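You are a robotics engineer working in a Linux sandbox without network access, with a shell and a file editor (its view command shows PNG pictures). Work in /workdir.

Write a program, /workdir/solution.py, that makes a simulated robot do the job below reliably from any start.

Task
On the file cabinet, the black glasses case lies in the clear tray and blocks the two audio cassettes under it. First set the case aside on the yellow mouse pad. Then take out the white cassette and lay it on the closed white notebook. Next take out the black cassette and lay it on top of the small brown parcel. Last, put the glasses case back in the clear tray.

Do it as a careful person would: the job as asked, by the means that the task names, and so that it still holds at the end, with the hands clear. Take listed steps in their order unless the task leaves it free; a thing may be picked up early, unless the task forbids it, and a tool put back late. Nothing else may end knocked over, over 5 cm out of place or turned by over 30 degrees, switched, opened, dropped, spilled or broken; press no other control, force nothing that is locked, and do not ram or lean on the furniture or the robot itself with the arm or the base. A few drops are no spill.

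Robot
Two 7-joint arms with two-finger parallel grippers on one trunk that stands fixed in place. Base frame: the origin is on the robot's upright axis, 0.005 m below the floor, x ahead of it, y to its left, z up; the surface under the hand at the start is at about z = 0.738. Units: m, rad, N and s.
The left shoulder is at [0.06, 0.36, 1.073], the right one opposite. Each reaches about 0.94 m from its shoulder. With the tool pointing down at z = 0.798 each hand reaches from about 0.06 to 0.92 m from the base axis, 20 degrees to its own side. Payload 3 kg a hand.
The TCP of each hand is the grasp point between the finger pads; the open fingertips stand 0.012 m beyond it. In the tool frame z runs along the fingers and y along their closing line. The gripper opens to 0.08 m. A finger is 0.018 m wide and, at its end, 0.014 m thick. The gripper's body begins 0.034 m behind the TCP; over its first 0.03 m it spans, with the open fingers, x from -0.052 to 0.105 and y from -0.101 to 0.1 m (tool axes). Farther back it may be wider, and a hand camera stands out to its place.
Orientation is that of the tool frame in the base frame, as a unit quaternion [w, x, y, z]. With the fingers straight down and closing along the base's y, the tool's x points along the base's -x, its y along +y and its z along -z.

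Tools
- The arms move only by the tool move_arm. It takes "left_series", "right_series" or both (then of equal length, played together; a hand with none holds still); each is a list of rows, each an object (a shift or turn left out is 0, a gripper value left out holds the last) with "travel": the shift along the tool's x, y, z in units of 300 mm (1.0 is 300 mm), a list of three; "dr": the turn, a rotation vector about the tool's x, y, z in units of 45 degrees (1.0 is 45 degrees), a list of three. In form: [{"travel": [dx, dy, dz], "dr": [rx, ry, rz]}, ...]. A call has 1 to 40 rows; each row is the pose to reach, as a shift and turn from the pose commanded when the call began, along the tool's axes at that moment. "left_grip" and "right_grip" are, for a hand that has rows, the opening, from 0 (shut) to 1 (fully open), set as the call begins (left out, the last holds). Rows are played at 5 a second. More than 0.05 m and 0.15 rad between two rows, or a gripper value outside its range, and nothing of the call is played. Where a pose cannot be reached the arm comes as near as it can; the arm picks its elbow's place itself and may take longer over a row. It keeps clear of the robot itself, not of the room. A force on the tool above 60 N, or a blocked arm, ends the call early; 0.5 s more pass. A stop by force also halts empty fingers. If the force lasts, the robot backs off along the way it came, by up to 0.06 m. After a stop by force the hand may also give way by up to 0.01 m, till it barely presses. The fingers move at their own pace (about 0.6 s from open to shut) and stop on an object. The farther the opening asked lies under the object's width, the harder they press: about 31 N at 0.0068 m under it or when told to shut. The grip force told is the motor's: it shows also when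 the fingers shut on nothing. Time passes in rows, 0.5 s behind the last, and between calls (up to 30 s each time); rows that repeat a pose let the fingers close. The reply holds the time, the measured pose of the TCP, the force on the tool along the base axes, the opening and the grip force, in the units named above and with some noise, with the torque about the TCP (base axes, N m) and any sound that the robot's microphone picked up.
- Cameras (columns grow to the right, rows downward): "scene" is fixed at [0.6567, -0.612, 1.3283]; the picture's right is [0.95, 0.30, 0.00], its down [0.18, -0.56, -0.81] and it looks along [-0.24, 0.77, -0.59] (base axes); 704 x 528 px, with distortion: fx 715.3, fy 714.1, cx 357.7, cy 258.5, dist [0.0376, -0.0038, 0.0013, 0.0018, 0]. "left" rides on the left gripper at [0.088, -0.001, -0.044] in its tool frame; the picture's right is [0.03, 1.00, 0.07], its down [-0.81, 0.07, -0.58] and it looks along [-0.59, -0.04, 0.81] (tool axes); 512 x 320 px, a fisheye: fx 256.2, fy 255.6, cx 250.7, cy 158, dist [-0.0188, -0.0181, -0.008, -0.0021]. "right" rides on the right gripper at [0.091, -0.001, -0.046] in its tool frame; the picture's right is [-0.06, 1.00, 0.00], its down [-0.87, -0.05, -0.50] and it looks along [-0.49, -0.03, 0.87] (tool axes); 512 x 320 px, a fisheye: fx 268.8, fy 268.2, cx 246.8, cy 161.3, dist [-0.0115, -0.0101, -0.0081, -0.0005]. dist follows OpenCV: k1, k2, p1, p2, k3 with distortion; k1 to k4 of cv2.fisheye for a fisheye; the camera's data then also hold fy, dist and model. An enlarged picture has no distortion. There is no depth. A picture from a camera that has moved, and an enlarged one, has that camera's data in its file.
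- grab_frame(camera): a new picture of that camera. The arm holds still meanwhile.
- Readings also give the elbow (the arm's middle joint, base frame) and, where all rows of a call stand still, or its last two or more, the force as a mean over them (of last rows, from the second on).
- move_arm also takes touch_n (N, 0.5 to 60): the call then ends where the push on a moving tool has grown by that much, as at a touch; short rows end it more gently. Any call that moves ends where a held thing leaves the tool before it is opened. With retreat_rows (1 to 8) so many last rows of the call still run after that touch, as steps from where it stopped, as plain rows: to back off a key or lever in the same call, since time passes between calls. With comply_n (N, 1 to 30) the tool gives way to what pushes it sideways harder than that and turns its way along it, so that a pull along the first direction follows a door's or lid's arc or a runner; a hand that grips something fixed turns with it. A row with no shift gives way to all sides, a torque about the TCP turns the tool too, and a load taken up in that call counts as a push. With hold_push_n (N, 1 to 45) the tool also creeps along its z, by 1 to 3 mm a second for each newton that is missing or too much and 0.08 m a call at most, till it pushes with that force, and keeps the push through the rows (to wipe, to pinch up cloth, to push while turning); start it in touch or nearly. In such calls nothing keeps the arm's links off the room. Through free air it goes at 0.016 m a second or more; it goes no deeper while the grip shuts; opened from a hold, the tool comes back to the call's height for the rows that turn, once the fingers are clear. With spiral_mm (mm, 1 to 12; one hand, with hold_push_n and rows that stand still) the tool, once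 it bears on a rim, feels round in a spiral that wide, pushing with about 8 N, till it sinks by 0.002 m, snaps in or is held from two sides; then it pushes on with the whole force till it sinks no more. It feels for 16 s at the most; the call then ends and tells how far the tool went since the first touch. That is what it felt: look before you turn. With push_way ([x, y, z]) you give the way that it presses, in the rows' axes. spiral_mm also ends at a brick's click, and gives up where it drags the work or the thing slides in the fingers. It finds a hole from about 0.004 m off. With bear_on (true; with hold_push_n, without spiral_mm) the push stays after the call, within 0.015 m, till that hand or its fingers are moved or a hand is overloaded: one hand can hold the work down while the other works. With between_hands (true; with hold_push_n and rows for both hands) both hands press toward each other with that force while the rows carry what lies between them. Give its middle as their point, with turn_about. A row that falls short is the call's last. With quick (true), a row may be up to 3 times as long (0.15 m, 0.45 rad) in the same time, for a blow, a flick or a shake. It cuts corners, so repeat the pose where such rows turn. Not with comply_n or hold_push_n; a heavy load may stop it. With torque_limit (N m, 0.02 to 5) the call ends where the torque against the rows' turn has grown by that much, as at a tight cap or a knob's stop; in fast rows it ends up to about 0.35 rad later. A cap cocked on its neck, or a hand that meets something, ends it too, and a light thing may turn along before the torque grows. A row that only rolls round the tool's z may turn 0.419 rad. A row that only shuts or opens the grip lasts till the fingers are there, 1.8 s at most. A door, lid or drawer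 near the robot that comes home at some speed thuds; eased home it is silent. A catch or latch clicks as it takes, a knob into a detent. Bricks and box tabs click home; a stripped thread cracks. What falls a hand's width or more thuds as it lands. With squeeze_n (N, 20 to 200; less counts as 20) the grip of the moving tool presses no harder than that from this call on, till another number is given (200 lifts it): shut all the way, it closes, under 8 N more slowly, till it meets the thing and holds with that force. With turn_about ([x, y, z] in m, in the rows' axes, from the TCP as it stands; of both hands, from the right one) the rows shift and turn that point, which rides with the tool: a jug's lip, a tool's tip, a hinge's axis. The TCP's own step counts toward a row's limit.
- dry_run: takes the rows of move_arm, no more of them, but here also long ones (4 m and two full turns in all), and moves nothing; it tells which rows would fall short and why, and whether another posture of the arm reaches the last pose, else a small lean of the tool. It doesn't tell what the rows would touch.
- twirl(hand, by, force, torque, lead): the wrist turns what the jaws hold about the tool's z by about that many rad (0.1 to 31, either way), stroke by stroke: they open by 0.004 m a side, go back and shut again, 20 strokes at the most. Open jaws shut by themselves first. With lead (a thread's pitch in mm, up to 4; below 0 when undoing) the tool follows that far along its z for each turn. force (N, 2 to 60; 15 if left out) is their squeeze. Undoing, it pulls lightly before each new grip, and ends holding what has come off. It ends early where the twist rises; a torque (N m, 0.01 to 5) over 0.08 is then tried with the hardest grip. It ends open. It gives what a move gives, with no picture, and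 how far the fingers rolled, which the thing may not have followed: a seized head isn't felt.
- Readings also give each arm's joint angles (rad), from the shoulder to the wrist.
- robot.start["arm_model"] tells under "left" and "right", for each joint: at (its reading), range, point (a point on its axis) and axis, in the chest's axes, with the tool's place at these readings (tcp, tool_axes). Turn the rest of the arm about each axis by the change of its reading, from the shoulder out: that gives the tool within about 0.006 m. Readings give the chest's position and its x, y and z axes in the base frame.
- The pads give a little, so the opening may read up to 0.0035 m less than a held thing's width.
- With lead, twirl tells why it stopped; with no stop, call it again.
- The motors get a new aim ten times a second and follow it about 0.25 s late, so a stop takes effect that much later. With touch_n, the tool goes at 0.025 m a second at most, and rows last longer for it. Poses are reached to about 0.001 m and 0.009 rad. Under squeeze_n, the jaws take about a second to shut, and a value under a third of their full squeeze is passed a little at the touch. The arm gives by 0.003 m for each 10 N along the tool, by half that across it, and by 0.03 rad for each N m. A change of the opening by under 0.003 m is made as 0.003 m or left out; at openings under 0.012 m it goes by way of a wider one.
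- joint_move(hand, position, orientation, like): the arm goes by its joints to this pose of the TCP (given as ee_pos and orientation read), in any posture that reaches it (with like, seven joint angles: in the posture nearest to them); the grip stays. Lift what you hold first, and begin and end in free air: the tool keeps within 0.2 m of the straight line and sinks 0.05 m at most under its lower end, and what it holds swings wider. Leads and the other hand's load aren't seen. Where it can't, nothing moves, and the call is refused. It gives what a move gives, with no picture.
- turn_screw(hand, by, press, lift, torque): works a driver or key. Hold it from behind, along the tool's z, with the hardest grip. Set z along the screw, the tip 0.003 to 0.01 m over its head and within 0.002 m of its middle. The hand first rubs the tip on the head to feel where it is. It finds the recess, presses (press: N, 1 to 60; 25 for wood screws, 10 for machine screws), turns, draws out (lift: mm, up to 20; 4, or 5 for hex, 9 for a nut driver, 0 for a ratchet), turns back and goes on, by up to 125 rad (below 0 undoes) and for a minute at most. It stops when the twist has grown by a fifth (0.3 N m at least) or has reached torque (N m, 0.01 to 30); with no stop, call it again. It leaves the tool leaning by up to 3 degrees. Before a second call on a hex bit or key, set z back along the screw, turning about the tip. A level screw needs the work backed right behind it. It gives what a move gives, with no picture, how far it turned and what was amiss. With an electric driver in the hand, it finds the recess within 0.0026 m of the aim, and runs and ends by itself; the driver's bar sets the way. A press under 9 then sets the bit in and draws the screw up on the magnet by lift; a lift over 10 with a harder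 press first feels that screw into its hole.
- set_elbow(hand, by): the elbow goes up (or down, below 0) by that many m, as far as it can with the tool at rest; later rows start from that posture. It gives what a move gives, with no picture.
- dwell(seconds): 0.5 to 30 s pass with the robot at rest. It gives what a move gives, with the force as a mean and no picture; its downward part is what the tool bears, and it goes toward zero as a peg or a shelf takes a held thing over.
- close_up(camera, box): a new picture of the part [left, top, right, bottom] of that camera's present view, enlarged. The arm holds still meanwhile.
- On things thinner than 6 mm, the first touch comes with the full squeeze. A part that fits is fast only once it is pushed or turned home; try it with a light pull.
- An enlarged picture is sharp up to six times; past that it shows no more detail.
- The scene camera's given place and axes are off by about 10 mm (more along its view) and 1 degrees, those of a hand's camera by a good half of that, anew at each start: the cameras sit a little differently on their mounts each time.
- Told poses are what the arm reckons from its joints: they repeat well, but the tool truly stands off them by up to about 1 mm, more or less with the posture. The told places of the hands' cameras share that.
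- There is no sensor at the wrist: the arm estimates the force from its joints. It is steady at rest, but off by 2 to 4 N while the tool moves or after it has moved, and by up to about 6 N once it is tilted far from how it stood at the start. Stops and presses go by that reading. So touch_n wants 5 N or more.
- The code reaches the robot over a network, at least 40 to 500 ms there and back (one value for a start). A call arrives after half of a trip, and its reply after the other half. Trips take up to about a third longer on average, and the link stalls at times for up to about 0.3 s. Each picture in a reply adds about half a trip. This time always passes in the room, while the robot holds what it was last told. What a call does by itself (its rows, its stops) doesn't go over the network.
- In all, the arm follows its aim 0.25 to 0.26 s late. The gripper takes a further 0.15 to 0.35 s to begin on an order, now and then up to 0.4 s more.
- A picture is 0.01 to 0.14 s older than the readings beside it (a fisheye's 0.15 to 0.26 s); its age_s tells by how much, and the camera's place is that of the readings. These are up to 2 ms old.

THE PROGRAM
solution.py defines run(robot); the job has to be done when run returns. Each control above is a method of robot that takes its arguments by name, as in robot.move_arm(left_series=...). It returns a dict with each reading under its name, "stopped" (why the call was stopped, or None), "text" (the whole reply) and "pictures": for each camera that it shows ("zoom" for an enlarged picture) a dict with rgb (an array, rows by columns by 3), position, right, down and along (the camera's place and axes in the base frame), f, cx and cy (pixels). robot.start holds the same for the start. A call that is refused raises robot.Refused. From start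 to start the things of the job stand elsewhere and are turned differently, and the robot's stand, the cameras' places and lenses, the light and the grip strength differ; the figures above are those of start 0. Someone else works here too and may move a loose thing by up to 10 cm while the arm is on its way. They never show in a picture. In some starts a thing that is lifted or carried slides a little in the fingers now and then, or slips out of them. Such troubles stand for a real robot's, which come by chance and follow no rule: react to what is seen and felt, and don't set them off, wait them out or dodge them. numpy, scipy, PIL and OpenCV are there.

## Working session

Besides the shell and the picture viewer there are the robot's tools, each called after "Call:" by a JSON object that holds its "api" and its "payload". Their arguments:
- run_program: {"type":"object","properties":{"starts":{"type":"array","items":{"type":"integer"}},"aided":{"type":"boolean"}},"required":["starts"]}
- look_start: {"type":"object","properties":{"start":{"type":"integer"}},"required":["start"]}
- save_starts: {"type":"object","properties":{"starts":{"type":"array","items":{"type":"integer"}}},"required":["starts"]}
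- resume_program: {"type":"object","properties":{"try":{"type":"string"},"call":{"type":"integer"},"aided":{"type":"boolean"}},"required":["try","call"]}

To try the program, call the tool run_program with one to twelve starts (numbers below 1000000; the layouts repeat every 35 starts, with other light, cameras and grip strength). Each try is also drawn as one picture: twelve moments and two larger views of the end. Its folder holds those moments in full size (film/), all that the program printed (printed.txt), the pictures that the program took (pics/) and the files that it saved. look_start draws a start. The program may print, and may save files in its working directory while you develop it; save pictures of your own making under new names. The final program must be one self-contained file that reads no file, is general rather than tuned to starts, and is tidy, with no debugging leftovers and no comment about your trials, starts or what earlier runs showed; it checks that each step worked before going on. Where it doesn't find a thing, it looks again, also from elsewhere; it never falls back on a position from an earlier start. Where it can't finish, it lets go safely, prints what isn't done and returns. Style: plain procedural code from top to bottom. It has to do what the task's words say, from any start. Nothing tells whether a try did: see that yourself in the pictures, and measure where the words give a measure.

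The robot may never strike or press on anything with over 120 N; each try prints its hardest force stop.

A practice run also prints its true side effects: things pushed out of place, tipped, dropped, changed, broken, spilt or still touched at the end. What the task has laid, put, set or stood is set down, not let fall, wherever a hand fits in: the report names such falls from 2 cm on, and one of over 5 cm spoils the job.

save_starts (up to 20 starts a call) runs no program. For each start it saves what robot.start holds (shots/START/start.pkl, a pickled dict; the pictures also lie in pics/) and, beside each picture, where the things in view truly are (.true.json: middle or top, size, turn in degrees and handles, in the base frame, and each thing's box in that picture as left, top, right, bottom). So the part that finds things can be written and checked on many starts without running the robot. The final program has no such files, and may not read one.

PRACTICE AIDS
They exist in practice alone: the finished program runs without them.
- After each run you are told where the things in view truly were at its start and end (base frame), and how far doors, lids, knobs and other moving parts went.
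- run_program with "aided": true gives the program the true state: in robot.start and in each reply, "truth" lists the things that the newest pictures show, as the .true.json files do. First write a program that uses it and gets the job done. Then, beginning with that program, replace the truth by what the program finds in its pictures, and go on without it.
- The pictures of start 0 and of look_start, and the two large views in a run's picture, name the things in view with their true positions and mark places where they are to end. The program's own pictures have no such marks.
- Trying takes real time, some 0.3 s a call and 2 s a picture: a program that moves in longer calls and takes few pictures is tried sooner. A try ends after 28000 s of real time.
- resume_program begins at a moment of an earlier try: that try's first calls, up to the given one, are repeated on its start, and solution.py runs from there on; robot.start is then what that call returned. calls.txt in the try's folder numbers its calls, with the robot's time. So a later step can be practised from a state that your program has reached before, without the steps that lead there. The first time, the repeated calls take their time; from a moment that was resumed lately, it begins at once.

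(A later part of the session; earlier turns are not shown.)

```bash
cd /workdir/dev; sed -n 1,420p main.py
```

```text
"""Set the glasses case aside, lay out the two cassettes from under it, and put the case back.

Things are found by fitting their outlines to enlarged pictures from the two hand cameras.
Poses are 4 x 4 matrices in the base frame. A thing's pose is at its middle, with x along its
length; the strap of the glasses case is on its -y side. A grasp is the tool's pose in that frame.
"""
from contextlib import suppress
from itertools import product
from types import SimpleNamespace

import cv2
import numpy as np
from scipy import fft, ndimage
from scipy.spatial import ConvexHull, cKDTree
from scipy.spatial.transform import Rotation

STEPS = (("case", "pad"), ("white", "notebook"), ("black", "parcel"), ("case", "tray"))
LABEL = {"case": "glasses case", "white": "white cassette", "black": "black cassette",
         "pad": "mouse pad", "notebook": "notebook", "parcel": "parcel", "tray": "tray"}
CASSETTES = ("white", "black")
CARRIED = ("case",) + CASSETTES
BACKS = ("white back", "black back")  # how the cassettes look when they lie face down
PLACES = ("pad", "notebook", "parcel", "tray")
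# Where a thing can change hands when no arm reaches both ends of its way.
STOPOVER = {"case": "pad", "white": "parcel", "black": "white"}

# Usual length, width and height; the fits adjust them.
SIZE = {"case": (0.154, 0.0594, 0.0385), "white": (0.1, 0.064, 0.011), "black": (0.1, 0.064, 0.011),
        "pad": (0.195, 0.107, 0.003), "notebook": (0.2, 0.143, 0.0125), "parcel": (0.13, 0.1, 0.06),
        "tray": (0.194, 0.136, 0.039)}
STRAP = 0.01  # how far the strap stands off the case
TRAY_FLOOR = 0.004
TRAY_TAPER = 0.03  # how much narrower the tray's floor is than its rim

# The mix of red, green and blue in which a thing stands out, and how well its edges have to show.
GREY = np.full(3, 1 / 3)
TINT = {"case": (-0.6, -0.4, 0), "white": GREY, "black": GREY, "white back": GREY, "black back": -GREY,
        "pad": (0, 1, -1), "notebook": (0, 0.2, 0.8), "parcel": (1, 0, -1), "tray": GREY}
MIN_CONTRAST = {"case": 3, "white": 4, "black": 4, "white back": 1.5, "black back": 2.5,
                "pad": 4, "notebook": 2.5, "parcel": 3, "tray": 0.8}
MIN_SUPPORT = {"case": 0.76, "white": 0.82, "black": 0.82, "white back": 0.82, "black back": 0.78,
               "pad": 0.72, "notebook": 0.8, "parcel": 0.72, "tray": 0.65}
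# How far a fit may change a thing's place (3), turn (3) and size (2), and the correction of a hand's camera:
# its place (3) and turn (3) on the mount, and the offsets of the arm's joints (7).
FLAT = np.r_[0.05, 0.05, 0, 0, 0, 0.3, 0.03, 0.03, [0] * 13]
LOOSE = np.r_[0.05, 0.05, 0.015, 0.2, 0.2, 0.3, 0.02, 0, [0] * 13]
GRIPPED = np.r_[0.02, 0.002, 0.01, 0.1, 0.2, 0.003, 0, 0, [0] * 13]
WITH_CAMERA = np.r_[0.05, 0.05, 0.02, 0, 0, 0.3, 0.03, 0, [0.007] * 3, [0.012] * 3, [0.0005] * 4, 0.005, 0.001, 0]
FINE = [0.003, 0.002, 0.002]  # how far edges are sought in a fit's last rounds
# How a thing may lie after a fall: its height over the cabinet, its pitch and its roll.
LIES = ((0.006, 0, 0), (0.03, 0, 0), (0.06, 0, 0), (0.025, 0, 0.7), (0.025, 0, -0.7),
        (0.03, 0, 1.2), (0.03, 0, -1.2), (0.025, 0.55, 0), (0.025, -0.55, 0))

HANDS = ("right", "left")
OTHER = {"right": "left", "left": "right"}
SHOULDER = {"right": np.array([0.06, -0.36, 1.073]), "left": np.array([0.06, 0.36, 1.073])}
UPPER_ARM, FOREARM, FOREARM_CRANK = 0.3266, 0.3928, 0.21
TIP = 0.012  # how far the fingertips stand beyond the TCP
OPEN = 0.08
TOUCH = {"touch_n": 7}
DRAG = {"hold_push_n": 6, "touch_n": 25}
LEANS = (-0.4, -0.2, 0, 0.1, 0.2, 0.3, 0.4, 0.5)
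GRIP_SHIFTS = (-0.03, -0.015, 0, 0.01, 0.02, 0.03, 0.04)  # from a thing's middle, against the tool's heading
# Balls (x, y, z, radius) in the tool frame that cover the gripper's body, its camera and the flange.
HAND_BALLS = np.array(
    [(0, y, -0.054, 0.021) for y in np.linspace(-0.084, 0.084, 9)]
    + [(0, y, -0.088, 0.034) for y in np.linspace(-0.074, 0.074, 5)]
    + [(0, y, -0.14, 0.045) for y in (-0.055, 0, 0.055)]
    + [(-0.042, 0, -0.066, 0.024), (0.095, 0, -0.068, 0.024), (0.055, 0, -0.086, 0.015)]
    + [(0, 0, -0.2, 0.055), (0, 0, -0.26, 0.055)])

DOWN = np.diag([-1.0, 1.0, -1.0, 1.0])
UP = np.array([0.0, 0.0, 1.0])
CORNERS = np.array(list(product((-0.5, 0.5), (-0.5, 0.5), [0])))
WORK_MIDDLE = np.array([0.68, 0.03, 0.738])  # where the cameras aim to see the whole cabinet
# Views of one spot from all round: the turn from the arm's bearing, the tool's lean and the distance.
ROUND_VIEWS = ((0, -0.35, 0.4), (-1.3, 0, 0.36), (-1.3, -0.1, 0.2), (0, 0.1, 0.2),
               (0, -0.5, 0.2), (1.3, -0.1, 0.2), (1.3, 0, 0.36))

# What is known so far: the last reading, the things, the cabinet's top, other clutter, and what a hand holds.
world = SimpleNamespace()


class Setback(Exception):
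    """Something did not go as planned."""


# ---------------------------------------------------------------- geometry

def frame(position=(0, 0, 0), yaw=0.0, pitch=0.0, roll=0.0):
    pose = np.eye(4)
    pose[:3, :3] = Rotation.from_euler("ZYX", [yaw, pitch, roll]).as_matrix()
    pose[:3, 3] = position
    return pose


def angles(pose):
    return Rotation.from_matrix(pose[:3, :3]).as_euler("ZYX")


def small_move(change):
    """The pose for a shift (3) and a small turn (3)."""
    return frame(change[:3], *change[:2:-1])


def tool_pose(position, yaw, lean):
    """The tool pointing down, with its fingertips leant ahead along the heading."""
    return frame(position, yaw, -lean) @ DOWN


def raised(pose, by, direction=UP):
    pose = pose.copy()
    pose[:3, 3] += by * direction
    return pose


def apply(pose, points):
    return np.asarray(points) @ pose[:3, :3].T + pose[:3, 3]


def unit(vectors):
    return vectors / (np.linalg.norm(vectors, axis=-1, keepdims=True) + 1e-12)


def spatial(flat, height):
    """Points in space from complex points in the plane."""
    return np.stack([flat.real, flat.imag, np.broadcast_to(height, flat.shape)], axis=-1)


def bearing(start, end):
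    return np.arctan2(end[1] - start[1], end[0] - start[0])


def differ(first, second):
    change = np.linalg.inv(first) @ second
    return np.linalg.norm(change[:3, 3]) > 0.01 or Rotation.from_matrix(change[:3, :3]).magnitude() > 0.15


def cheapest(options):
    return min(options, key=lambda option: option[0])


def best_fit(fits):
    return max(fits, key=lambda thing: thing.support)


def altered(record, **changes):
    return SimpleNamespace(**{**vars(record), **changes})


# ---------------------------------------------------------------- the arms and the room round them

def tcp(hand):
    w, x, y, z = world.reading[hand + "_orientation"]
    pose = frame(world.reading[hand + "_ee_pos"])
    pose[:3, :3] = Rotation.from_quat([x, y, z, w]).as_matrix()
    return pose


def opening(hand):
    return world.reading[hand + "_gripper_width"]


def joint_motions(hand, pose):
    """How each joint of an arm, as it stands, shifts and turns a frame that rides on its hand."""
    model = world.robot.start["arm_model"][hand]
    points, axes = np.array(model["point"]), np.array(model["axis"])
    for joint, angle in enumerate(np.subtract(world.reading[hand + "_joint angles"], model["at"])):
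        turn = Rotation.from_rotvec(angle * axes[joint])
        points[joint:] = points[joint] + turn.apply(points[joint:] - points[joint])
        axes[joint:] = turn.apply(axes[joint:])
    levers = pose[:3, 3] - world.reading["chest position"] - points
    return np.hstack([np.cross(axes, levers) @ pose[:3, :3], axes @ pose[:3, :3]])


def wrist(hand, pose):
    """The wrist's centre and the direction from there to the tool's axis."""
    along = pose[:3, 2]
    flange = pose[:3, 3] - 0.207 * along
    outward = flange - SHOULDER[hand]
    outward = unit(outward - (outward @ along) * along)
    return flange - 0.088 * outward, outward


def spare_reach(hand, pose):
    """How much farther the arm could stretch; below zero where it can't take the pose."""
    centre, outward = wrist(hand, pose)
    span = np.linalg.norm(centre - SHOULDER[hand])
    if outward @ pose[:3, 0] > 0.25 or span < 0.27:
        return -1.0
    return UPPER_ARM + FOREARM - 0.005 - span


def hand_balls(pose):
    return np.column_stack([apply(pose, HAND_BALLS[:, :3]), HAND_BALLS[:, 3]])


def arm_balls(hand, pose):
    """Balls that cover the hand, the forearm and the wrist's motor."""
    centre = wrist(hand, pose)[0]
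    span = np.linalg.norm(SHOULDER[hand] - centre)
    back = (SHOULDER[hand] - centre) / span
    slope = FOREARM_CRANK + np.arccos(min(1, (span**2 + FOREARM**2 - UPPER_ARM**2) / (2 * span * FOREARM)))
    forearm = FOREARM * (np.cos(slope) * back + np.sin(slope) * unit(UP - back[2] * back))
    motor = centre + 0.075 * unit(np.cross(forearm, pose[:3, 2]) * SHOULDER[hand][1])
    return np.vstack([hand_balls(pose), np.linspace([*centre, 0.065], [*centre + forearm, 0.08], 7),
                      np.linspace([*motor, 0.065], [*motor + forearm / 2, 0.05], 4)])


def finger_balls(pose, width):
    centres = [(x, side * (width / 2 + max(0.006, height / 2)), TIP - height)
               for x, side, height in product((-0.006, 0.006), (-1, 1), np.linspace(0.009, 0.04, 5))]
    return np.column_stack([apply(pose, centres), np.full(len(centres), 0.008)])


def thing_balls(name, pose):
    length, width, height = world.things[name].size / 2
    radius = max(height, 0.008)
    centres = list(product(np.linspace(radius - length, length - radius, 9),
                           np.linspace(radius - width, width - radius, 5), [0]))
    return np.column_stack([apply(pose, centres), np.full(len(centres), radius + 0.001)])


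def thing_points(name):
    thing = world.things[name]
    length, width, height = thing.size
    if name == "tray":
        profile = [(0, height / 2), *np.linspace((0.012, height / 2), (TRAY_TAPER, -height / 2), 8)]
        points = np.vstack([spatial(ring(length - inset, width - inset, 0.02, count=36)[0], level)
                            for inset, level in profile])
    else:
        sides = thing.size + [0.005, 0.005, 0]
        points = list(product(*(np.linspace(-side / 2, side / 2, int(side / 0.006) + 2) for side in sides)))
    return apply(thing.pose, points)


def obstacles(ignored=None):
    things = [thing_points(name) for name, thing in world.things.items() if thing.support and name != ignored]
    return cKDTree(np.vstack([*world.clutter.values(), *things]))


def clearance(tree, balls):
    nearest = np.minimum(tree.query(balls[:, :3], distance_upper_bound=0.14)[0], balls[:, 2] - world.top)
    return np.min(nearest - balls[:, 3])


# ---------------------------------------------------------------- moving

def between(start, goal, step=0.03):
    """Poses from start to goal; the heading never turns through the robot's own side."""
    first, last = (np.r_[pose[:3, 3], angles(pose @ DOWN)] for pose in (start, goal))
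    count = max(np.linalg.norm((last - first)[:3]) / step, np.abs(last - first)[3:].sum() / 0.13)
    return [frame(row[:3], *row[3:]) @ DOWN for row in np.linspace(first, last, int(count) + 2)[1:]]


def through(corners, step):
    return [pose for leg in zip(corners, corners[1:]) for pose in between(*leg, step)]


def play(hand, poses, **options):
    """Move through the poses. Returns why the arm was stopped, if it was."""
    for first in range(0, len(poses), 40):
        steps = np.linalg.inv(tcp(hand)) @ poses[first:first + 40]
        options[hand + "_series"] = [
            {"travel": (step[:3, 3] / 0.3).tolist(),
             "dr": (Rotation.from_matrix(step[:3, :3]).as_rotvec() / (np.pi / 4)).tolist()} for step in steps]
        try:
            world.reading = world.robot.move_arm(**options)
        except world.robot.Refused as refusal:
            raise Setback(f"a move was refused ({refusal})") from refusal
        if world.held:
            world.things[world.held.name].pose = tcp(world.held.hand) @ np.linalg.inv(world.held.grasp)
        if world.reading["stopped"]:
            break
    return world.reading["stopped"]


def follow(hand, poses):
    """Move through free air and come to rest at the last pose."""
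    stop = play(hand, poses + poses[-1:] * 2)
    if stop or differ(tcp(hand), poses[-1]):
        raise Setback(stop or f"the {hand} arm fell short")


def glide(hand, goal):
    follow(hand, between(tcp(hand), goal, 0.015))


def feel(hand, goal):
    """Creep to the goal. Returns whether something stopped the hand on the way."""
    return play(hand, between(tcp(hand), goal, 0.002), **TOUCH)


def set_grip(hand, width, **options):
    play(hand, [tcp(hand)] * 2, **{hand + "_grip": float(min(width / OPEN, 1))}, **options)


def squeeze(hand, name):
    """Shut the fingers on a thing, gently on the case, whose thin strap would sink into a pad. Returns the opening."""
    set_grip(hand, 0, squeeze_n=20 if name == "case" else 200)
    return opening(hand)


def lift_elbow(hand):
    """Keep the elbow high, clear of things and of the ends of the shoulder's joints."""
    if abs(world.reading[hand + "_joint angles"][2]) > 0.25:
        world.reading = world.robot.set_elbow(hand=hand, by=0.3)


def travel(hand, goal):
    """Go up, across and down to the goal, no higher than is needed to clear what is in the way."""
    start = tcp(hand)
    held = world.held if world.held and world.held.hand == hand else None
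    tree = obstacles(held and held.name)
    routes = []
    for height in min(start[2, 3], goal[2, 3]) + np.arange(0, 0.34, 0.01):
        corners = [raised(end, max(0, height - end[2, 3])) for end in (start, goal)]
        corners = [raised(corner, np.clip(-spare_reach(hand, corner), 0, 0.05), unit(SHOULDER[hand] - corner[:3, 3]))
                   for corner in corners]
        across = between(*corners, 0.01)
        balls = [arm_balls(hand, pose) for pose in across] + [finger_balls(pose, opening(hand)) for pose in across]
        if held:
            balls += [thing_balls(held.name, pose @ np.linalg.inv(held.grasp)) for pose in across]
        lack = max(0, 0.015 - clearance(tree, np.vstack(balls)))
        routes.append((lack + 0.04 * height, [start, *corners, goal]))
        if lack == 0 or height > world.top + 0.36:
            break
    follow(hand, through(cheapest(routes)[1], 0.02 if held else 0.035))
    lift_elbow(hand)


def watch_pose(hand):
    """High up on the hand's own side, with the whole cabinet in view."""
    position = np.array([0.36, 0.9 * SHOULDER[hand][1], 1.17])
    return tool_pose(position, bearing(position, WORK_MIDDLE), 0.25)


def park(*hands):
    for hand in hands:
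        if differ(tcp(hand), watch_pose(hand)):
            travel(hand, watch_pose(hand))


# ---------------------------------------------------------------- pictures

def camera_pose(shot):
    pose = frame(shot["position"])
    pose[:3, :3] = Rotation.from_matrix(np.column_stack([shot["right"], shot["down"], shot["along"]])).as_matrix()
    return pose


def take_picture(hand, centre, radius):
    """An enlarged picture from a hand's camera of what lies within the radius of the centre."""
    lens = world.robot.start["pictures"][hand]
    sight = apply(np.linalg.inv(tcp(hand) @ world.mount[hand]), centre)
    middle = [lens["cx"], lens["cy"]] + lens["f"] * np.arccos(unit(sight)[2]) * unit(sight[:2])
    limit = np.array(lens["rgb"].shape[1::-1])
    half = lens["f"] * min(np.arctan(radius / np.linalg.norm(sight)), 0.8) * np.array([1, 0.5])
    middle = np.clip(middle, half, limit - half)
    box = [int(value) for value in np.r_[middle - half, middle + half]]
    shot = world.robot.close_up(camera=hand, box=box)["pictures"]["zoom"]
    motions = np.vstack([np.eye(6), joint_motions(hand, camera_pose(shot))])
    pose = camera_pose(shot) @ small_move(world.correction[hand] @ motions)
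    balls = np.vstack([arm_balls(side, tcp(side)) for side in HANDS]
                      + [finger_balls(tcp(side), opening(side)) + [0, 0, 0, 0.005] for side in HANDS])
    balls = balls[np.linalg.norm(balls[:, :3] - pose[:3, 3], axis=1) > balls[:, 3] + 0.03]
    return SimpleNamespace(rgb=shot["rgb"].astype(np.float32), pose=pose, focal=shot["f"],
                           centre=np.array([shot["cx"], shot["cy"]]), balls=balls, motions=motions)


def pictures_round(hand, centre, radius, views):
    """Pictures of a spot from those of the views that an empty hand can safely take."""
    park(OTHER[hand])
    tree = obstacles()
    pictures = []
    for turn, lean, nearest in views:
        for distance in nearest + np.arange(0, 0.2, 0.03):
            pose = tool_pose(np.zeros(3), bearing(SHOULDER[hand], centre) + turn, lean)
            pose[:3, 3] = centre - apply(pose @ world.mount[hand], [0, 0, distance])
            room = clearance(tree, np.vstack([arm_balls(hand, pose), finger_balls(pose, OPEN)]))
            if spare_reach(hand, pose) > 0 and room > 0.025 and pose[2, 3] > world.top + 0.09:
                travel(hand, pose)
                pictures.append(take_picture(hand, centre, radius))
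                break
    return pictures


def project(picture, points):
    local = (points - picture.pose[:3, 3]) @ picture.pose[:3, :3]
    return picture.centre + picture.focal * local[..., :2] / np.maximum(local[..., 2:], 1e-3)


def sample(image, pixels):
    pixels = pixels.astype(np.float32)
    return cv2.remap(image, pixels[..., 0], pixels[..., 1], cv2.INTER_LINEAR, borderMode=cv2.BORDER_REPLICATE)


def in_sight(picture, points):
    """Which points lie within the picture and behind none of its balls."""
    pixels = project(picture, points)
    seen = np.all((pixels > 3) & (pixels < np.array(picture.rgb.shape[1::-1]) - 4), axis=-1)
    rays = points - picture.pose[:3, 3]
    centres = picture.balls[:, :3] - picture.pose[:3, 3]
    along = unit(rays) @ centres.T
    crossed = (centres**2).sum(1) - along**2 < picture.balls[:, 3] ** 2
    return seen & ~np.any(crossed & (along > 0) & (along < np.linalg.norm(rays, axis=-1)[..., None]), axis=-1)


def facing(name, pose, picture):
    """How squarely a camera sees a thing's face; the round case shows its outline to all sides."""
    return 1 if name == "case" else unit(picture.pose[:3, 3] - pose[:3, 3]) @ pose[:3, 2]


# ---------------------------------------------------------------- outlines

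def ring(length, width, radius=0.0, centre=0j, light=True, count=12):
    """Complex points and tangents round a rounded rectangle; the lighter side is on the left."""
    side = (np.arange(count) + 0.5) / count
    points, tangents = [], []
    for quarter, (out, across) in enumerate([(length, width), (width, length)] * 2):
```

```bash
cd /workdir/dev; sed -n 420,830p main.py
```

```text
    for quarter, (out, across) in enumerate([(length, width), (width, length)] * 2):
        turn = 1j**quarter
        if across > 2 * radius:
            points.append(turn * (out / 2 + 1j * (side - 0.5) * (across - 2 * radius) * 0.95))
            tangents.append(np.full(count, turn * 1j))
        if radius:
            arc = np.exp(0.5j * np.pi * side[1::3])
            points.append(turn * (complex(out / 2 - radius, across / 2 - radius) + radius * arc))
            tangents.append(turn * arc * 1j)
    return np.array([centre + np.concatenate(points), np.concatenate(tangents) * (1 if light else -1)])


def stroke(start, end, count=12):
    return np.array([np.linspace(start, end, count + 2)[1:-1], np.full(count, (end - start) / abs(end - start))])


def cassette_face(name):
    """The edges on a cassette's face: window, stripe, hubs, and head guard or label."""
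    edges = [ring(0.06, 0.0154, 0.0077, light=False), stroke(-0.045 + 0.0131j, 0.045 + 0.0131j)]
    edges += [ring(0.013, 0.013, 0.0065, centre=x) for x in (-0.021, 0.021)]
    edges = [edge[:, np.abs(edge[0].imag - 0.0075) > 0.002] for edge in edges]
    if name == "white":
        edges += [stroke(-0.035 - 0.031j, -0.03 - 0.0176j, 5), stroke(-0.03 - 0.0176j, 0.03 - 0.0176j, 20),
                  stroke(0.03 - 0.0176j, 0.035 - 0.031j, 5)]
    else:
        edges += [ring(0.091, 0.0414, centre=0.0065j)]
    return np.hstack(edges)


def case_silhouette(size, eye):
    """The rim of the case, a superellipsoid with a bowed strap, as it is seen from the eye."""
    half = size / 2
    toward = unit(eye / half)
    first = unit(np.cross(toward, [0.01, 1, 0.02]))
    around = np.linspace(0, 2 * np.pi, 64, endpoint=False)[:, None]
    outward = np.cos(around) * first + np.sin(around) * np.cross(toward, first)
    angle, step = np.full_like(around, 1.3), 0.65
    for _ in range(9):
        ray = np.cos(angle) * toward + np.sin(angle) * outward
        girth = np.linalg.norm(ray[:, 1:], 2.9, axis=1, keepdims=True)
        points = half * ray / (np.abs(ray[:, :1]) ** 3.7 + girth**3.7) ** (1 / 3.7)
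        normals = np.sign(ray) * np.hstack([np.abs(ray[:, :1]) ** 2.7, girth**0.8 * np.abs(ray[:, 1:]) ** 1.9]) / half
        angle, step = angle + step * np.sign(((eye - points) * normals).sum(1, keepdims=True)), step / 2
    along = points[:, 0]
    strap = spatial(along - 1j * (half[1] + STRAP - 4.3 * along**2), 0) + 0.001 * unit(normals)
    outside = (((strap - points) * normals).sum(1) > 0) & (np.abs(along) < 0.055)
    points[outside] = strap[outside]
    return points, unit(np.cross(eye - points, normals))


def outline(name, size, pose, picture):
    """Points and tangents, in the base frame, of the edges that a thing shows to a camera."""
    eye = apply(np.linalg.inv(pose), picture.pose[:3, 3])
    length, width, height = size
    if name == "case":
        points, tangents = case_silhouette(size, eye)
        return apply(pose, points), tangents @ pose[:3, :3].T
    if name in CASSETTES:
        points, tangents = cassette_face(name)
    elif name == "tray":
        points, tangents = np.hstack([ring(length, width, 0.025),
                                      ring(length - 0.015, width - 0.013, 0.02, light=False)])
    elif name == "parcel":
        points, tangents = np.hstack([ring(length, width), ring(0.71 * length, 0.6 * width, light=False)])
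    else:
        points, tangents = ring(length, width, count=20)
    level = height / 2
    if name in ("pad", "parcel", "black back"):
        side_shows = (((complex(*eye[:2]) - points) / tangents).imag < 0) & ((points / tangents).imag < 0)
        level = np.where(side_shows, -level, level)
    return apply(pose, spatial(points, level)), spatial(tangents, 0) @ pose[:3, :3].T


# ---------------------------------------------------------------- matching outlines to pictures

def find_edges(name, picture, points, tangents, reach):
    """The picture's edges within reach (m) of an outline: their planes through the camera, and their contrast."""
    pixels = project(picture, points)
    ahead = unit(project(picture, points + 1e-4 * tangents) - pixels)
    across = ahead[:, ::-1] * [-1, 1]
    reach = np.clip(reach * picture.focal / np.linalg.norm(points.mean(0) - picture.pose[:3, 3]), 2, 40)
    steps = np.arange(-reach - 3, reach + 3, 0.5)
    line = pixels[:, None] + steps[:, None] * across[:, None]
    profile = np.mean([sample(picture.rgb, line + k * ahead[:, None]) for k in (-1.5, 0, 1.5)], axis=0) @ TINT[name]
    if name == "tray":  # the clear rim is lighter than a dark ground, and darker than a white one
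        profile = -np.abs(profile - np.percentile(profile[:, len(steps) // 2], 75))
    fall = -2 * ndimage.gaussian_filter1d(profile, 2, axis=1, order=1)
    best = np.argmax((fall * np.exp(-0.5 * (steps / reach) ** 2))[:, 4:-4], axis=1) + 4
    before, peak, after = (fall[np.arange(len(best)), best + k] for k in (-1, 0, 1))
    shift = steps[best] + 0.5 * np.clip(0.5 * (after - before) / np.maximum(2 * peak - before - after, 1e-6), -1, 1)
    found = pixels + shift[:, None] * across - picture.centre
    planes = np.column_stack([across, -(found * across).sum(1) / picture.focal])
    return unit(planes) @ picture.pose[:3, :3].T, peak


def fit(name, thing, pictures, reaches, slack):
    """Fit a thing's outline to the pictures' edges, in one round for each reach.

    Returns the thing, with the share of its outline that the edges support, and the camera's correction.
    """
    stretch = np.eye(3, 2) if name == "notebook" else np.array([[name not in CASSETTES + BACKS, 0]] * 3)
    pose, size, total = thing.pose, thing.size, np.zeros_like(slack)
    for reach in reaches:
        slopes, gaps, hits = [], [], []
        for picture in pictures:
            picture = altered(picture, pose=picture.pose @ small_move(total[8:] @ picture.motions))
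            points, tangents = outline(name, size, pose, picture)
            planes, contrast = find_edges(name, picture, points, tangents, reach)
            rays, axes = points - picture.pose[:3, 3], picture.pose[:3, :3]
            arms, normals = (points - pose[:3, 3]) @ pose[:3, :3], planes @ pose[:3, :3]
            slope = np.hstack([normals, np.cross(arms, normals), arms * normals @ stretch,
                               np.hstack([-planes @ axes, np.cross(planes, rays) @ axes]) @ picture.motions.T])
            blur = (0.0004 + np.linalg.norm(rays, axis=1) * (0.001 + 0.3 / picture.focal))[:, None]
            gap = (planes * rays / blur).sum(1)
            seen = in_sight(picture, points) & (facing(name, pose, picture) > 0.15)
            clear = contrast > MIN_CONTRAST[name]
            slopes.append((slope * slack / blur)[seen & clear])
            gaps.append(gap[seen & clear])
            hits.append((clear * np.exp(-gap**2 / 8))[seen])
        slopes, gaps, hits = np.vstack(slopes), np.concatenate(gaps), np.concatenate(hits)
        step, used = np.zeros_like(slack), total / np.maximum(slack, 1e-9)
        for tolerance in (8, 4, 2, 1, 1):
            weighted = slopes.T * 0.1 / (1 + ((gaps + slopes @ step) / tolerance) ** 2)
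            step = -np.linalg.solve(weighted @ slopes + np.eye(len(slack)), weighted @ gaps + used)
        step *= slack
        total += step
        pose = pose @ small_move(step[:6])
        if stretch.any():
            size = np.clip(size * (1 + stretch @ step[6:8]), *np.outer((0.91, 1.09), SIZE[name]))
    support = hits.sum() / max(len(hits), 0.7 * len(points))
    return SimpleNamespace(pose=pose, size=size, support=support), total[8:]


def candidates(name, guess, picture, radius):
    """The poses, in the plane of a guess and near it, at which a thing's outline matches the picture best."""
    cell = 0.0015 if name in CASSETTES else 0.003
    count = fft.next_fast_len(int(2 * (radius + 0.7 * guess.size[0]) / cell))
    line = (np.arange(count) - count // 2) * cell
    grid = line + 1j * line[:, None]
    plane = apply(guess.pose, spatial(grid, 0))
    view = altered(picture, pose=np.linalg.inv(guess.pose) @ picture.pose)
    eye = view.pose[:3, 3]
    image = cv2.GaussianBlur(picture.rgb @ TINT[name], (0, 0), 0.4 * cell * picture.focal / np.linalg.norm(eye))
    along_y, along_x = np.gradient(cv2.GaussianBlur(sample(image, project(picture, plane)), (0, 0), 0.8))
    slope = (along_x + 1j * along_y) * cv2.resize(in_sight(picture, plane[2::4, 2::4]).astype(float), (count, count))
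    spectrum = fft.fft2(ndimage.gaussian_filter(slope / (np.abs(slope) + MIN_CONTRAST[name]), 0.8))
    best, best_yaw = np.full(grid.shape, -1.0), np.zeros(grid.shape)
    for yaw in np.radians(np.arange(0, 360, 8) if name in CARRIED else np.arange(0, 180, 4)):
        points, tangents = outline(name, guess.size, frame(yaw=yaw), view)
        flat = eye + (points - eye) * eye[2] / (eye[2] - points[:, 2:])
        columns, rows = (np.round(flat[:, :2] / cell).astype(int) % count).T
        pattern = np.zeros(grid.shape, complex)
        np.add.at(pattern, (rows, columns), (1j * tangents[:, 0] - tangents[:, 1]) / len(points))
        score = fft.ifft2(spectrum * fft.fft2(pattern).conj()).real
        best, best_yaw = np.maximum(best, score), np.where(score > best, yaw, best_yaw)
    best[np.abs(grid) > radius] = -1
    poses = []
    for _ in range(4):
        peak = np.unravel_index(np.argmax(best), best.shape)
        poses.append(guess.pose @ frame(spatial(grid[peak], 0), best_yaw[peak]))
        best[np.abs(grid - grid[peak]) < 0.012] = -1
    return poses


def brightness(picture, pose, points):
    return sample(picture.rgb, project(picture, apply(pose, points))).sum(-1) + 10


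def strap_contrast(case, picture, side):
    """How clearly a thin dark band runs along one side of the case."""
    along, out = np.meshgrid(np.linspace(-0.02, 0.02, 15), case.size[1] / 2 + np.arange(0, 0.018, 0.0005))
    profile = np.log(brightness(picture, case.pose, spatial(along + 1j * side * out, 0)))
    return np.median((ndimage.grey_closing(profile, (15, 1)) - profile)[10:24].max(0))


def is_false_match(name, thing, pictures):
    """Whether a match can't lie that way, or is the other cassette, a label or the writing pad under the tray."""
    lowest = thing.pose[2, 3] - np.linalg.norm(thing.pose[2, :3] * thing.size / 2) - world.top
    if not -0.007 < lowest < SIZE["parcel"][2] + 0.02 or abs(thing.pose[2, 0]) > 0.9:
        return True
    picture = max(pictures, key=lambda view: in_sight(view, thing.pose[:3, 3]) * facing(name, thing.pose, view))
    if name in BACKS:
        spots = np.linspace(-0.04, 0.04, 40) + 1j * np.linspace(-0.022, 0.022, 20)[:, None]
        shades = brightness(picture, thing.pose, spatial(spots, thing.size[2] / 2))
        dark, middling, light = np.percentile(shades, (5, 60, 95))
        return dark < 0.75 * light if name == "white back" else dark < 0.55 * middling
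    if name in CASSETTES:
        spots = np.array([[-0.043 - 0.025j, 0.043 - 0.025j], [-0.038, 0.038]])
        shell, label = brightness(picture, thing.pose, spatial(spots, thing.size[2] / 2)).mean(1)
        return (shell > 0.6 * label) != (name == "white")
    return name == "notebook" and np.linalg.norm((thing.pose - world.things["tray"].pose)[:2, 3]) < 0.1


def detect(name, guess, pictures, radius):
    """The best fit of a thing within the radius of a guess at it."""
    coarse = 0.003 if name in CASSETTES else 0.008
    slack = FLAT if name in PLACES else LOOSE
    fits = [fit(name, guess, pictures, FINE, slack)[0]]
    for picture in (view for view in pictures if facing(name, guess.pose, view) > 0.15):
        for pose in [guess.pose] + candidates(name, guess, picture, radius):
            thing = fit(name, altered(guess, pose=pose), [picture], [coarse, coarse / 2], slack)[0]
            fits.append(fit(name, thing, pictures, [coarse] + FINE, slack)[0])
    fits = [thing for thing in fits if not is_false_match(name, thing, pictures)]
    if not fits:
        return altered(guess, support=0)
    best = best_fit(fits)
    if name == "case":
        turn = strap_contrast(best, pictures[0], 1) > strap_contrast(best, pictures[0], -1) + 0.2
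    else:
        turn = name not in CASSETTES and best.pose[:3, 0] @ guess.pose[:3, 0] < 0
    return fit(name, altered(best, pose=best.pose @ frame(yaw=np.pi * turn)), pictures, FINE, slack)[0]


def raised_points(pictures):
    """Points of whatever stands up from the cabinet, by matching pictures taken side by side."""
    main = pictures[0]
    eye, shape = main.pose[:3, 3], main.rgb.shape[:2]
    pixels = np.dstack(np.meshgrid(np.arange(shape[1]), np.arange(shape[0])))
    rays = np.dstack([(pixels - main.centre) / main.focal, np.ones(shape)]) @ main.pose[:3, :3].T
    details = [cv2.GaussianBlur(picture.rgb, (0, 0), 0.7) - cv2.GaussianBlur(picture.rgb, (0, 0), 2)
               for picture in pictures]
    depths = 1 / np.linspace(1 / 2.0, 1 / 0.3, 110)
    costs = np.empty((len(depths), *shape), np.float32)
    for index, depth in enumerate(depths):
        misfit = sum(cv2.absdiff(sample(detail, project(picture, eye + depth * rays)), details[0])
                     for picture, detail in zip(pictures[1:], details[1:]))
        costs[index] = cv2.blur(cv2.cvtColor(misfit, cv2.COLOR_RGB2GRAY), (5, 5))
    best, lowest = costs.argmin(0), costs.min(0)
    for index, cost in enumerate(costs):
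        cost[np.abs(best - index) <= 3] = np.inf
    points = (eye + depths[best][..., None] * rays)[(costs.min(0) > 1.4 * lowest + 0.5) & (best < len(depths) - 1)]
    points = points[(points[:, 2] > world.top + 0.025) & (np.linalg.norm(points - WORK_MIDDLE, axis=1) < 0.7)]
    points = points[in_sight(main, points)]
    for radius, area in ((0.015, 1e-4), (0.05, 4e-4)):  # stray matches have little surface round them
        neighbours = cKDTree(points).query_ball_point(points, radius, return_length=True)
        points = points[neighbours * (np.linalg.norm(points - eye, axis=1) / main.focal) ** 2 > area]
    return points


# ---------------------------------------------------------------- finding things

def recognise(name, pictures, radius):
    """Update a thing's pose from the pictures. Returns whether they show it."""
    known = world.things[name]
    hiding = [thing_balls(other, thing.pose) for other, thing in world.things.items()
              if other in CARRIED + ("parcel",) and other != name and thing.support]
    pictures = [altered(picture, balls=np.vstack([picture.balls, *hiding])) for picture in pictures]
    lowest = world.top + known.size[2] / 2
    fallen = [frame([*known.pose[:2, 3], lowest + level], angles(known.pose)[0], pitch, roll)
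              for level, pitch, roll in LIES if name in CARRIED]
    for look in (name, name + " back") if name in CASSETTES else (name,):
        thing = altered(known, support=0)
        for pose in [known.pose] + fallen:
            if thing.support < MIN_SUPPORT[look] + 0.1:
                thing = best_fit([thing, detect(look, altered(known, pose=pose), pictures, radius)])
        if thing.support > MIN_SUPPORT[look]:
            if look in BACKS and thing.pose[2, 3] < lowest + 0.002:  # so low down, it lies flat on the cabinet
                flat = altered(thing, pose=frame([*thing.pose[:2, 3], lowest], angles(thing.pose)[0]))
                thing = fit(look, flat, pictures, [0.008] + FINE, FLAT)[0]
            world.things[name] = thing
            return True
    return False


def look_at(name):
    """Look at a thing with both hands from where they are. Returns whether it was seen."""
    centre = world.things[name].pose[:3, 3]
    near, far = sorted(HANDS, key=lambda hand: np.linalg.norm(tcp(hand)[:3, 3] - centre))
    return recognise(name, [take_picture(near, centre, 0.14), take_picture(far, centre, 0.21)], 0.13)


def locate(name):
    """Find a thing: where it was last seen, else from other sides, else anywhere on the cabinet."""
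    if look_at(name):
        return
    centre = world.things[name].pose[:3, 3]
    hands = sorted(HANDS, key=lambda hand: np.linalg.norm(SHOULDER[hand] - centre))
    areas = ((centre, 0.2, 0.28), (WORK_MIDDLE, 0.45, 0.48))
    for (spot, radius, distance), hand, turn in product(areas, hands, (-1, 1)):
        pictures = pictures_round(hand, spot, radius, ((0, -0.25, distance), (turn, 0, distance)))
        if pictures and recognise(name, pictures, radius + np.linalg.norm((spot - centre)[:2])):
            return
    raise Setback(f"the {LABEL[name]} is nowhere to be seen")


def clutter_seen_by(hand):
    """Points that cover, with a margin, what else stands on the cabinet."""
    park(OTHER[hand])
    pictures = []
    inward = -np.sign(SHOULDER[hand][1]) * watch_pose(hand)[:3, 1]
    for offset in (0.16 * inward, 0.08 * (inward + UP), 0.08 * inward, np.zeros(3)):
        travel(hand, frame(offset) @ watch_pose(hand))
        pictures.append(take_picture(hand, WORK_MIDDLE + 0.08 * UP, 0.45))
    points = raised_points(pictures[2:] + pictures[:2])
    for thing in world.things.values():
        if thing.support:
            beyond = np.abs(apply(np.linalg.inv(thing.pose), points)) - thing.size / 2
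            points = points[np.any(beyond > [0.05, 0.05, 0.025], axis=1)]
    cells = np.unique(np.round(points / 0.01), axis=0)[:, None] + list(product((-1, 0, 1), repeat=3))
    return 0.01 * np.unique(cells.reshape(-1, 3), axis=0)


def survey():
    for hand in HANDS:
        world.clutter[hand] = clutter_seen_by(hand)


def calibrate(hand):
    """Find how a hand's camera truly sits, and the cabinet's height, from views all round the mouse pad."""
    for turn in (None, 0, -0.8, 0.8):
        overview = ([take_picture(hand, WORK_MIDDLE, 0.5)] if turn is None
                    else pictures_round(hand, WORK_MIDDLE, 0.5, [(turn, -0.2, 0.5)]))
        if not overview or not recognise("pad", overview, 0.45):
            continue
        pictures = overview + pictures_round(hand, world.things["pad"].pose[:3, 3], 0.135, ROUND_VIEWS)
        pad, change = fit("pad", world.things["pad"], pictures, [0.03, 0.03, 0.015, 0.008] + FINE, WITH_CAMERA)
        if len(pictures) >= 5 and pad.support > 0.8:
            world.correction[hand] += change
            world.things["pad"], world.top = pad, pad.pose[2, 3] - pad.size[2] / 2
            park(hand)
            return
    raise Setback(f"the {hand} camera could not be set up on the mouse pad")


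def expect(name, position, base):
    """Note where to look first for a thing that has not been seen yet."""
    size = np.array(SIZE[name])
    world.things[name] = SimpleNamespace(pose=frame([*position[:2], base + size[2] / 2]), size=size, support=0)


def explore():
    """Raise the hands, set up their cameras and find the things."""
    for hand in HANDS:
        above = raised(tcp(hand), max(0, 1.12 - tcp(hand)[2, 3]))
        follow(hand, between(tcp(hand), above) + between(above, watch_pose(hand)))
    survey()
    expect("pad", WORK_MIDDLE, world.top)
    for hand in HANDS:
        calibrate(hand)
    overview = [take_picture(hand, WORK_MIDDLE, 0.42) for hand in HANDS]
    for name, level in (("case", 0.03), ("tray", 0.004), ("notebook", 0), ("parcel", 0)):
        expect(name, world.things["case"].pose[:3, 3] if name == "tray" else WORK_MIDDLE, world.top + level)
        if name == "tray" or not recognise(name, overview, 0.45):
            locate(name)
    world.first_seen = {place: world.things[place].pose for place in PLACES}
    for name, level in (("white", SIZE["black"][2]), ("black", 0)):
        expect(name, world.things["tray"].pose[:3, 3], surface("tray")[2, 3] + level)


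# ---------------------------------------------------------------- planning

def surface(place):
    """The middle of the face on which things are laid."""
    thing = world.things[place]
    return raised(thing.pose, TRAY_FLOOR - thing.size[2] / 2 if place == "tray" else thing.size[2] / 2)


def rests_on(name, place):
    thing = world.things[name]
    pose = np.linalg.inv(surface(place)) @ thing.pose
    return (np.linalg.norm(pose[:2, 3]) < world.things[place].size[1] / 4
            and abs(pose[2, 3] - thing.size[2] / 2) < 0.009 and abs(pose[2, 0]) < 0.12)


def parcel_room(pose):
    """How far the hand's body stays from the parcel, on whose top it could wedge."""
    parcel = world.things["parcel"]
    balls = hand_balls(np.linalg.inv(parcel.pose) @ pose)
    return np.min(np.linalg.norm(np.maximum(np.abs(balls[:, :3]) - parcel.size / 2, 0), axis=1) - balls[:, 3])


def pose_cost(hand, pose, tree):
    """How awkward a pose is: near the end of the reach, near other things or with the wrist wound up."""
    spare = spare_reach(hand, pose)
    room = clearance(tree, np.vstack([arm_balls(hand, pose), arm_balls(hand, raised(pose, 0.05))])) if spare > 0 else -1
    if room < -0.012 or parcel_room(pose) < -0.002:
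        return np.inf
    winding = 1 + wrist(hand, pose)[1] @ pose[:3, 0]
    return 30 * max(0, 0.015 - spare) + 2 * max(0, 1 - room / 0.015) ** 2 + 0.2 * winding


def best_lay(hand, name, grasp, place, tree):
    """The cost and the tool's pose of the best way to lay a thing in the middle of a place."""
    if name == "case":
        aside, turns, rolls = STRAP / 2, (0, np.pi), (0, -0.15, 0.15)
    else:
        aside, turns, rolls = 0, np.radians(np.arange(0, 360, 15)), (0,)
    options = []
    for turn, roll in product(turns, rolls):
        pose = surface(place) @ frame(yaw=turn) @ frame([0, aside, world.things[name].size[2] / 2], roll=roll) @ grasp
        untidy = 0.2 * (abs(np.sin(2 * turn)) + abs(np.sin(turn))) + 6 * abs(roll)
        options.append((pose_cost(hand, pose, tree) + untidy, pose))
    return cheapest(options)


def breadth(name):
    return world.things[name].size[1] + (STRAP if name == "case" else 0)


def failures(pose):
    """How often a try with the tool at this pose has failed."""
    return sum(not differ(pose, failed) for failed in world.failed_grips)


def grasps(name, lying):
    """Cost and grasp of the ways to take a thing across its width.

    Where it is cramped or far away, the hand may tilt to one side, or take the case higher up.
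    """
    tilt = 0.15 if name == "case" else np.clip(abs(lying[2, 1]) / 2, 0.06, 0.12)
    eases = [(0, 0), (tilt, 0), (-tilt, 0)] + [(0, 0.006)] * (name == "case")
```

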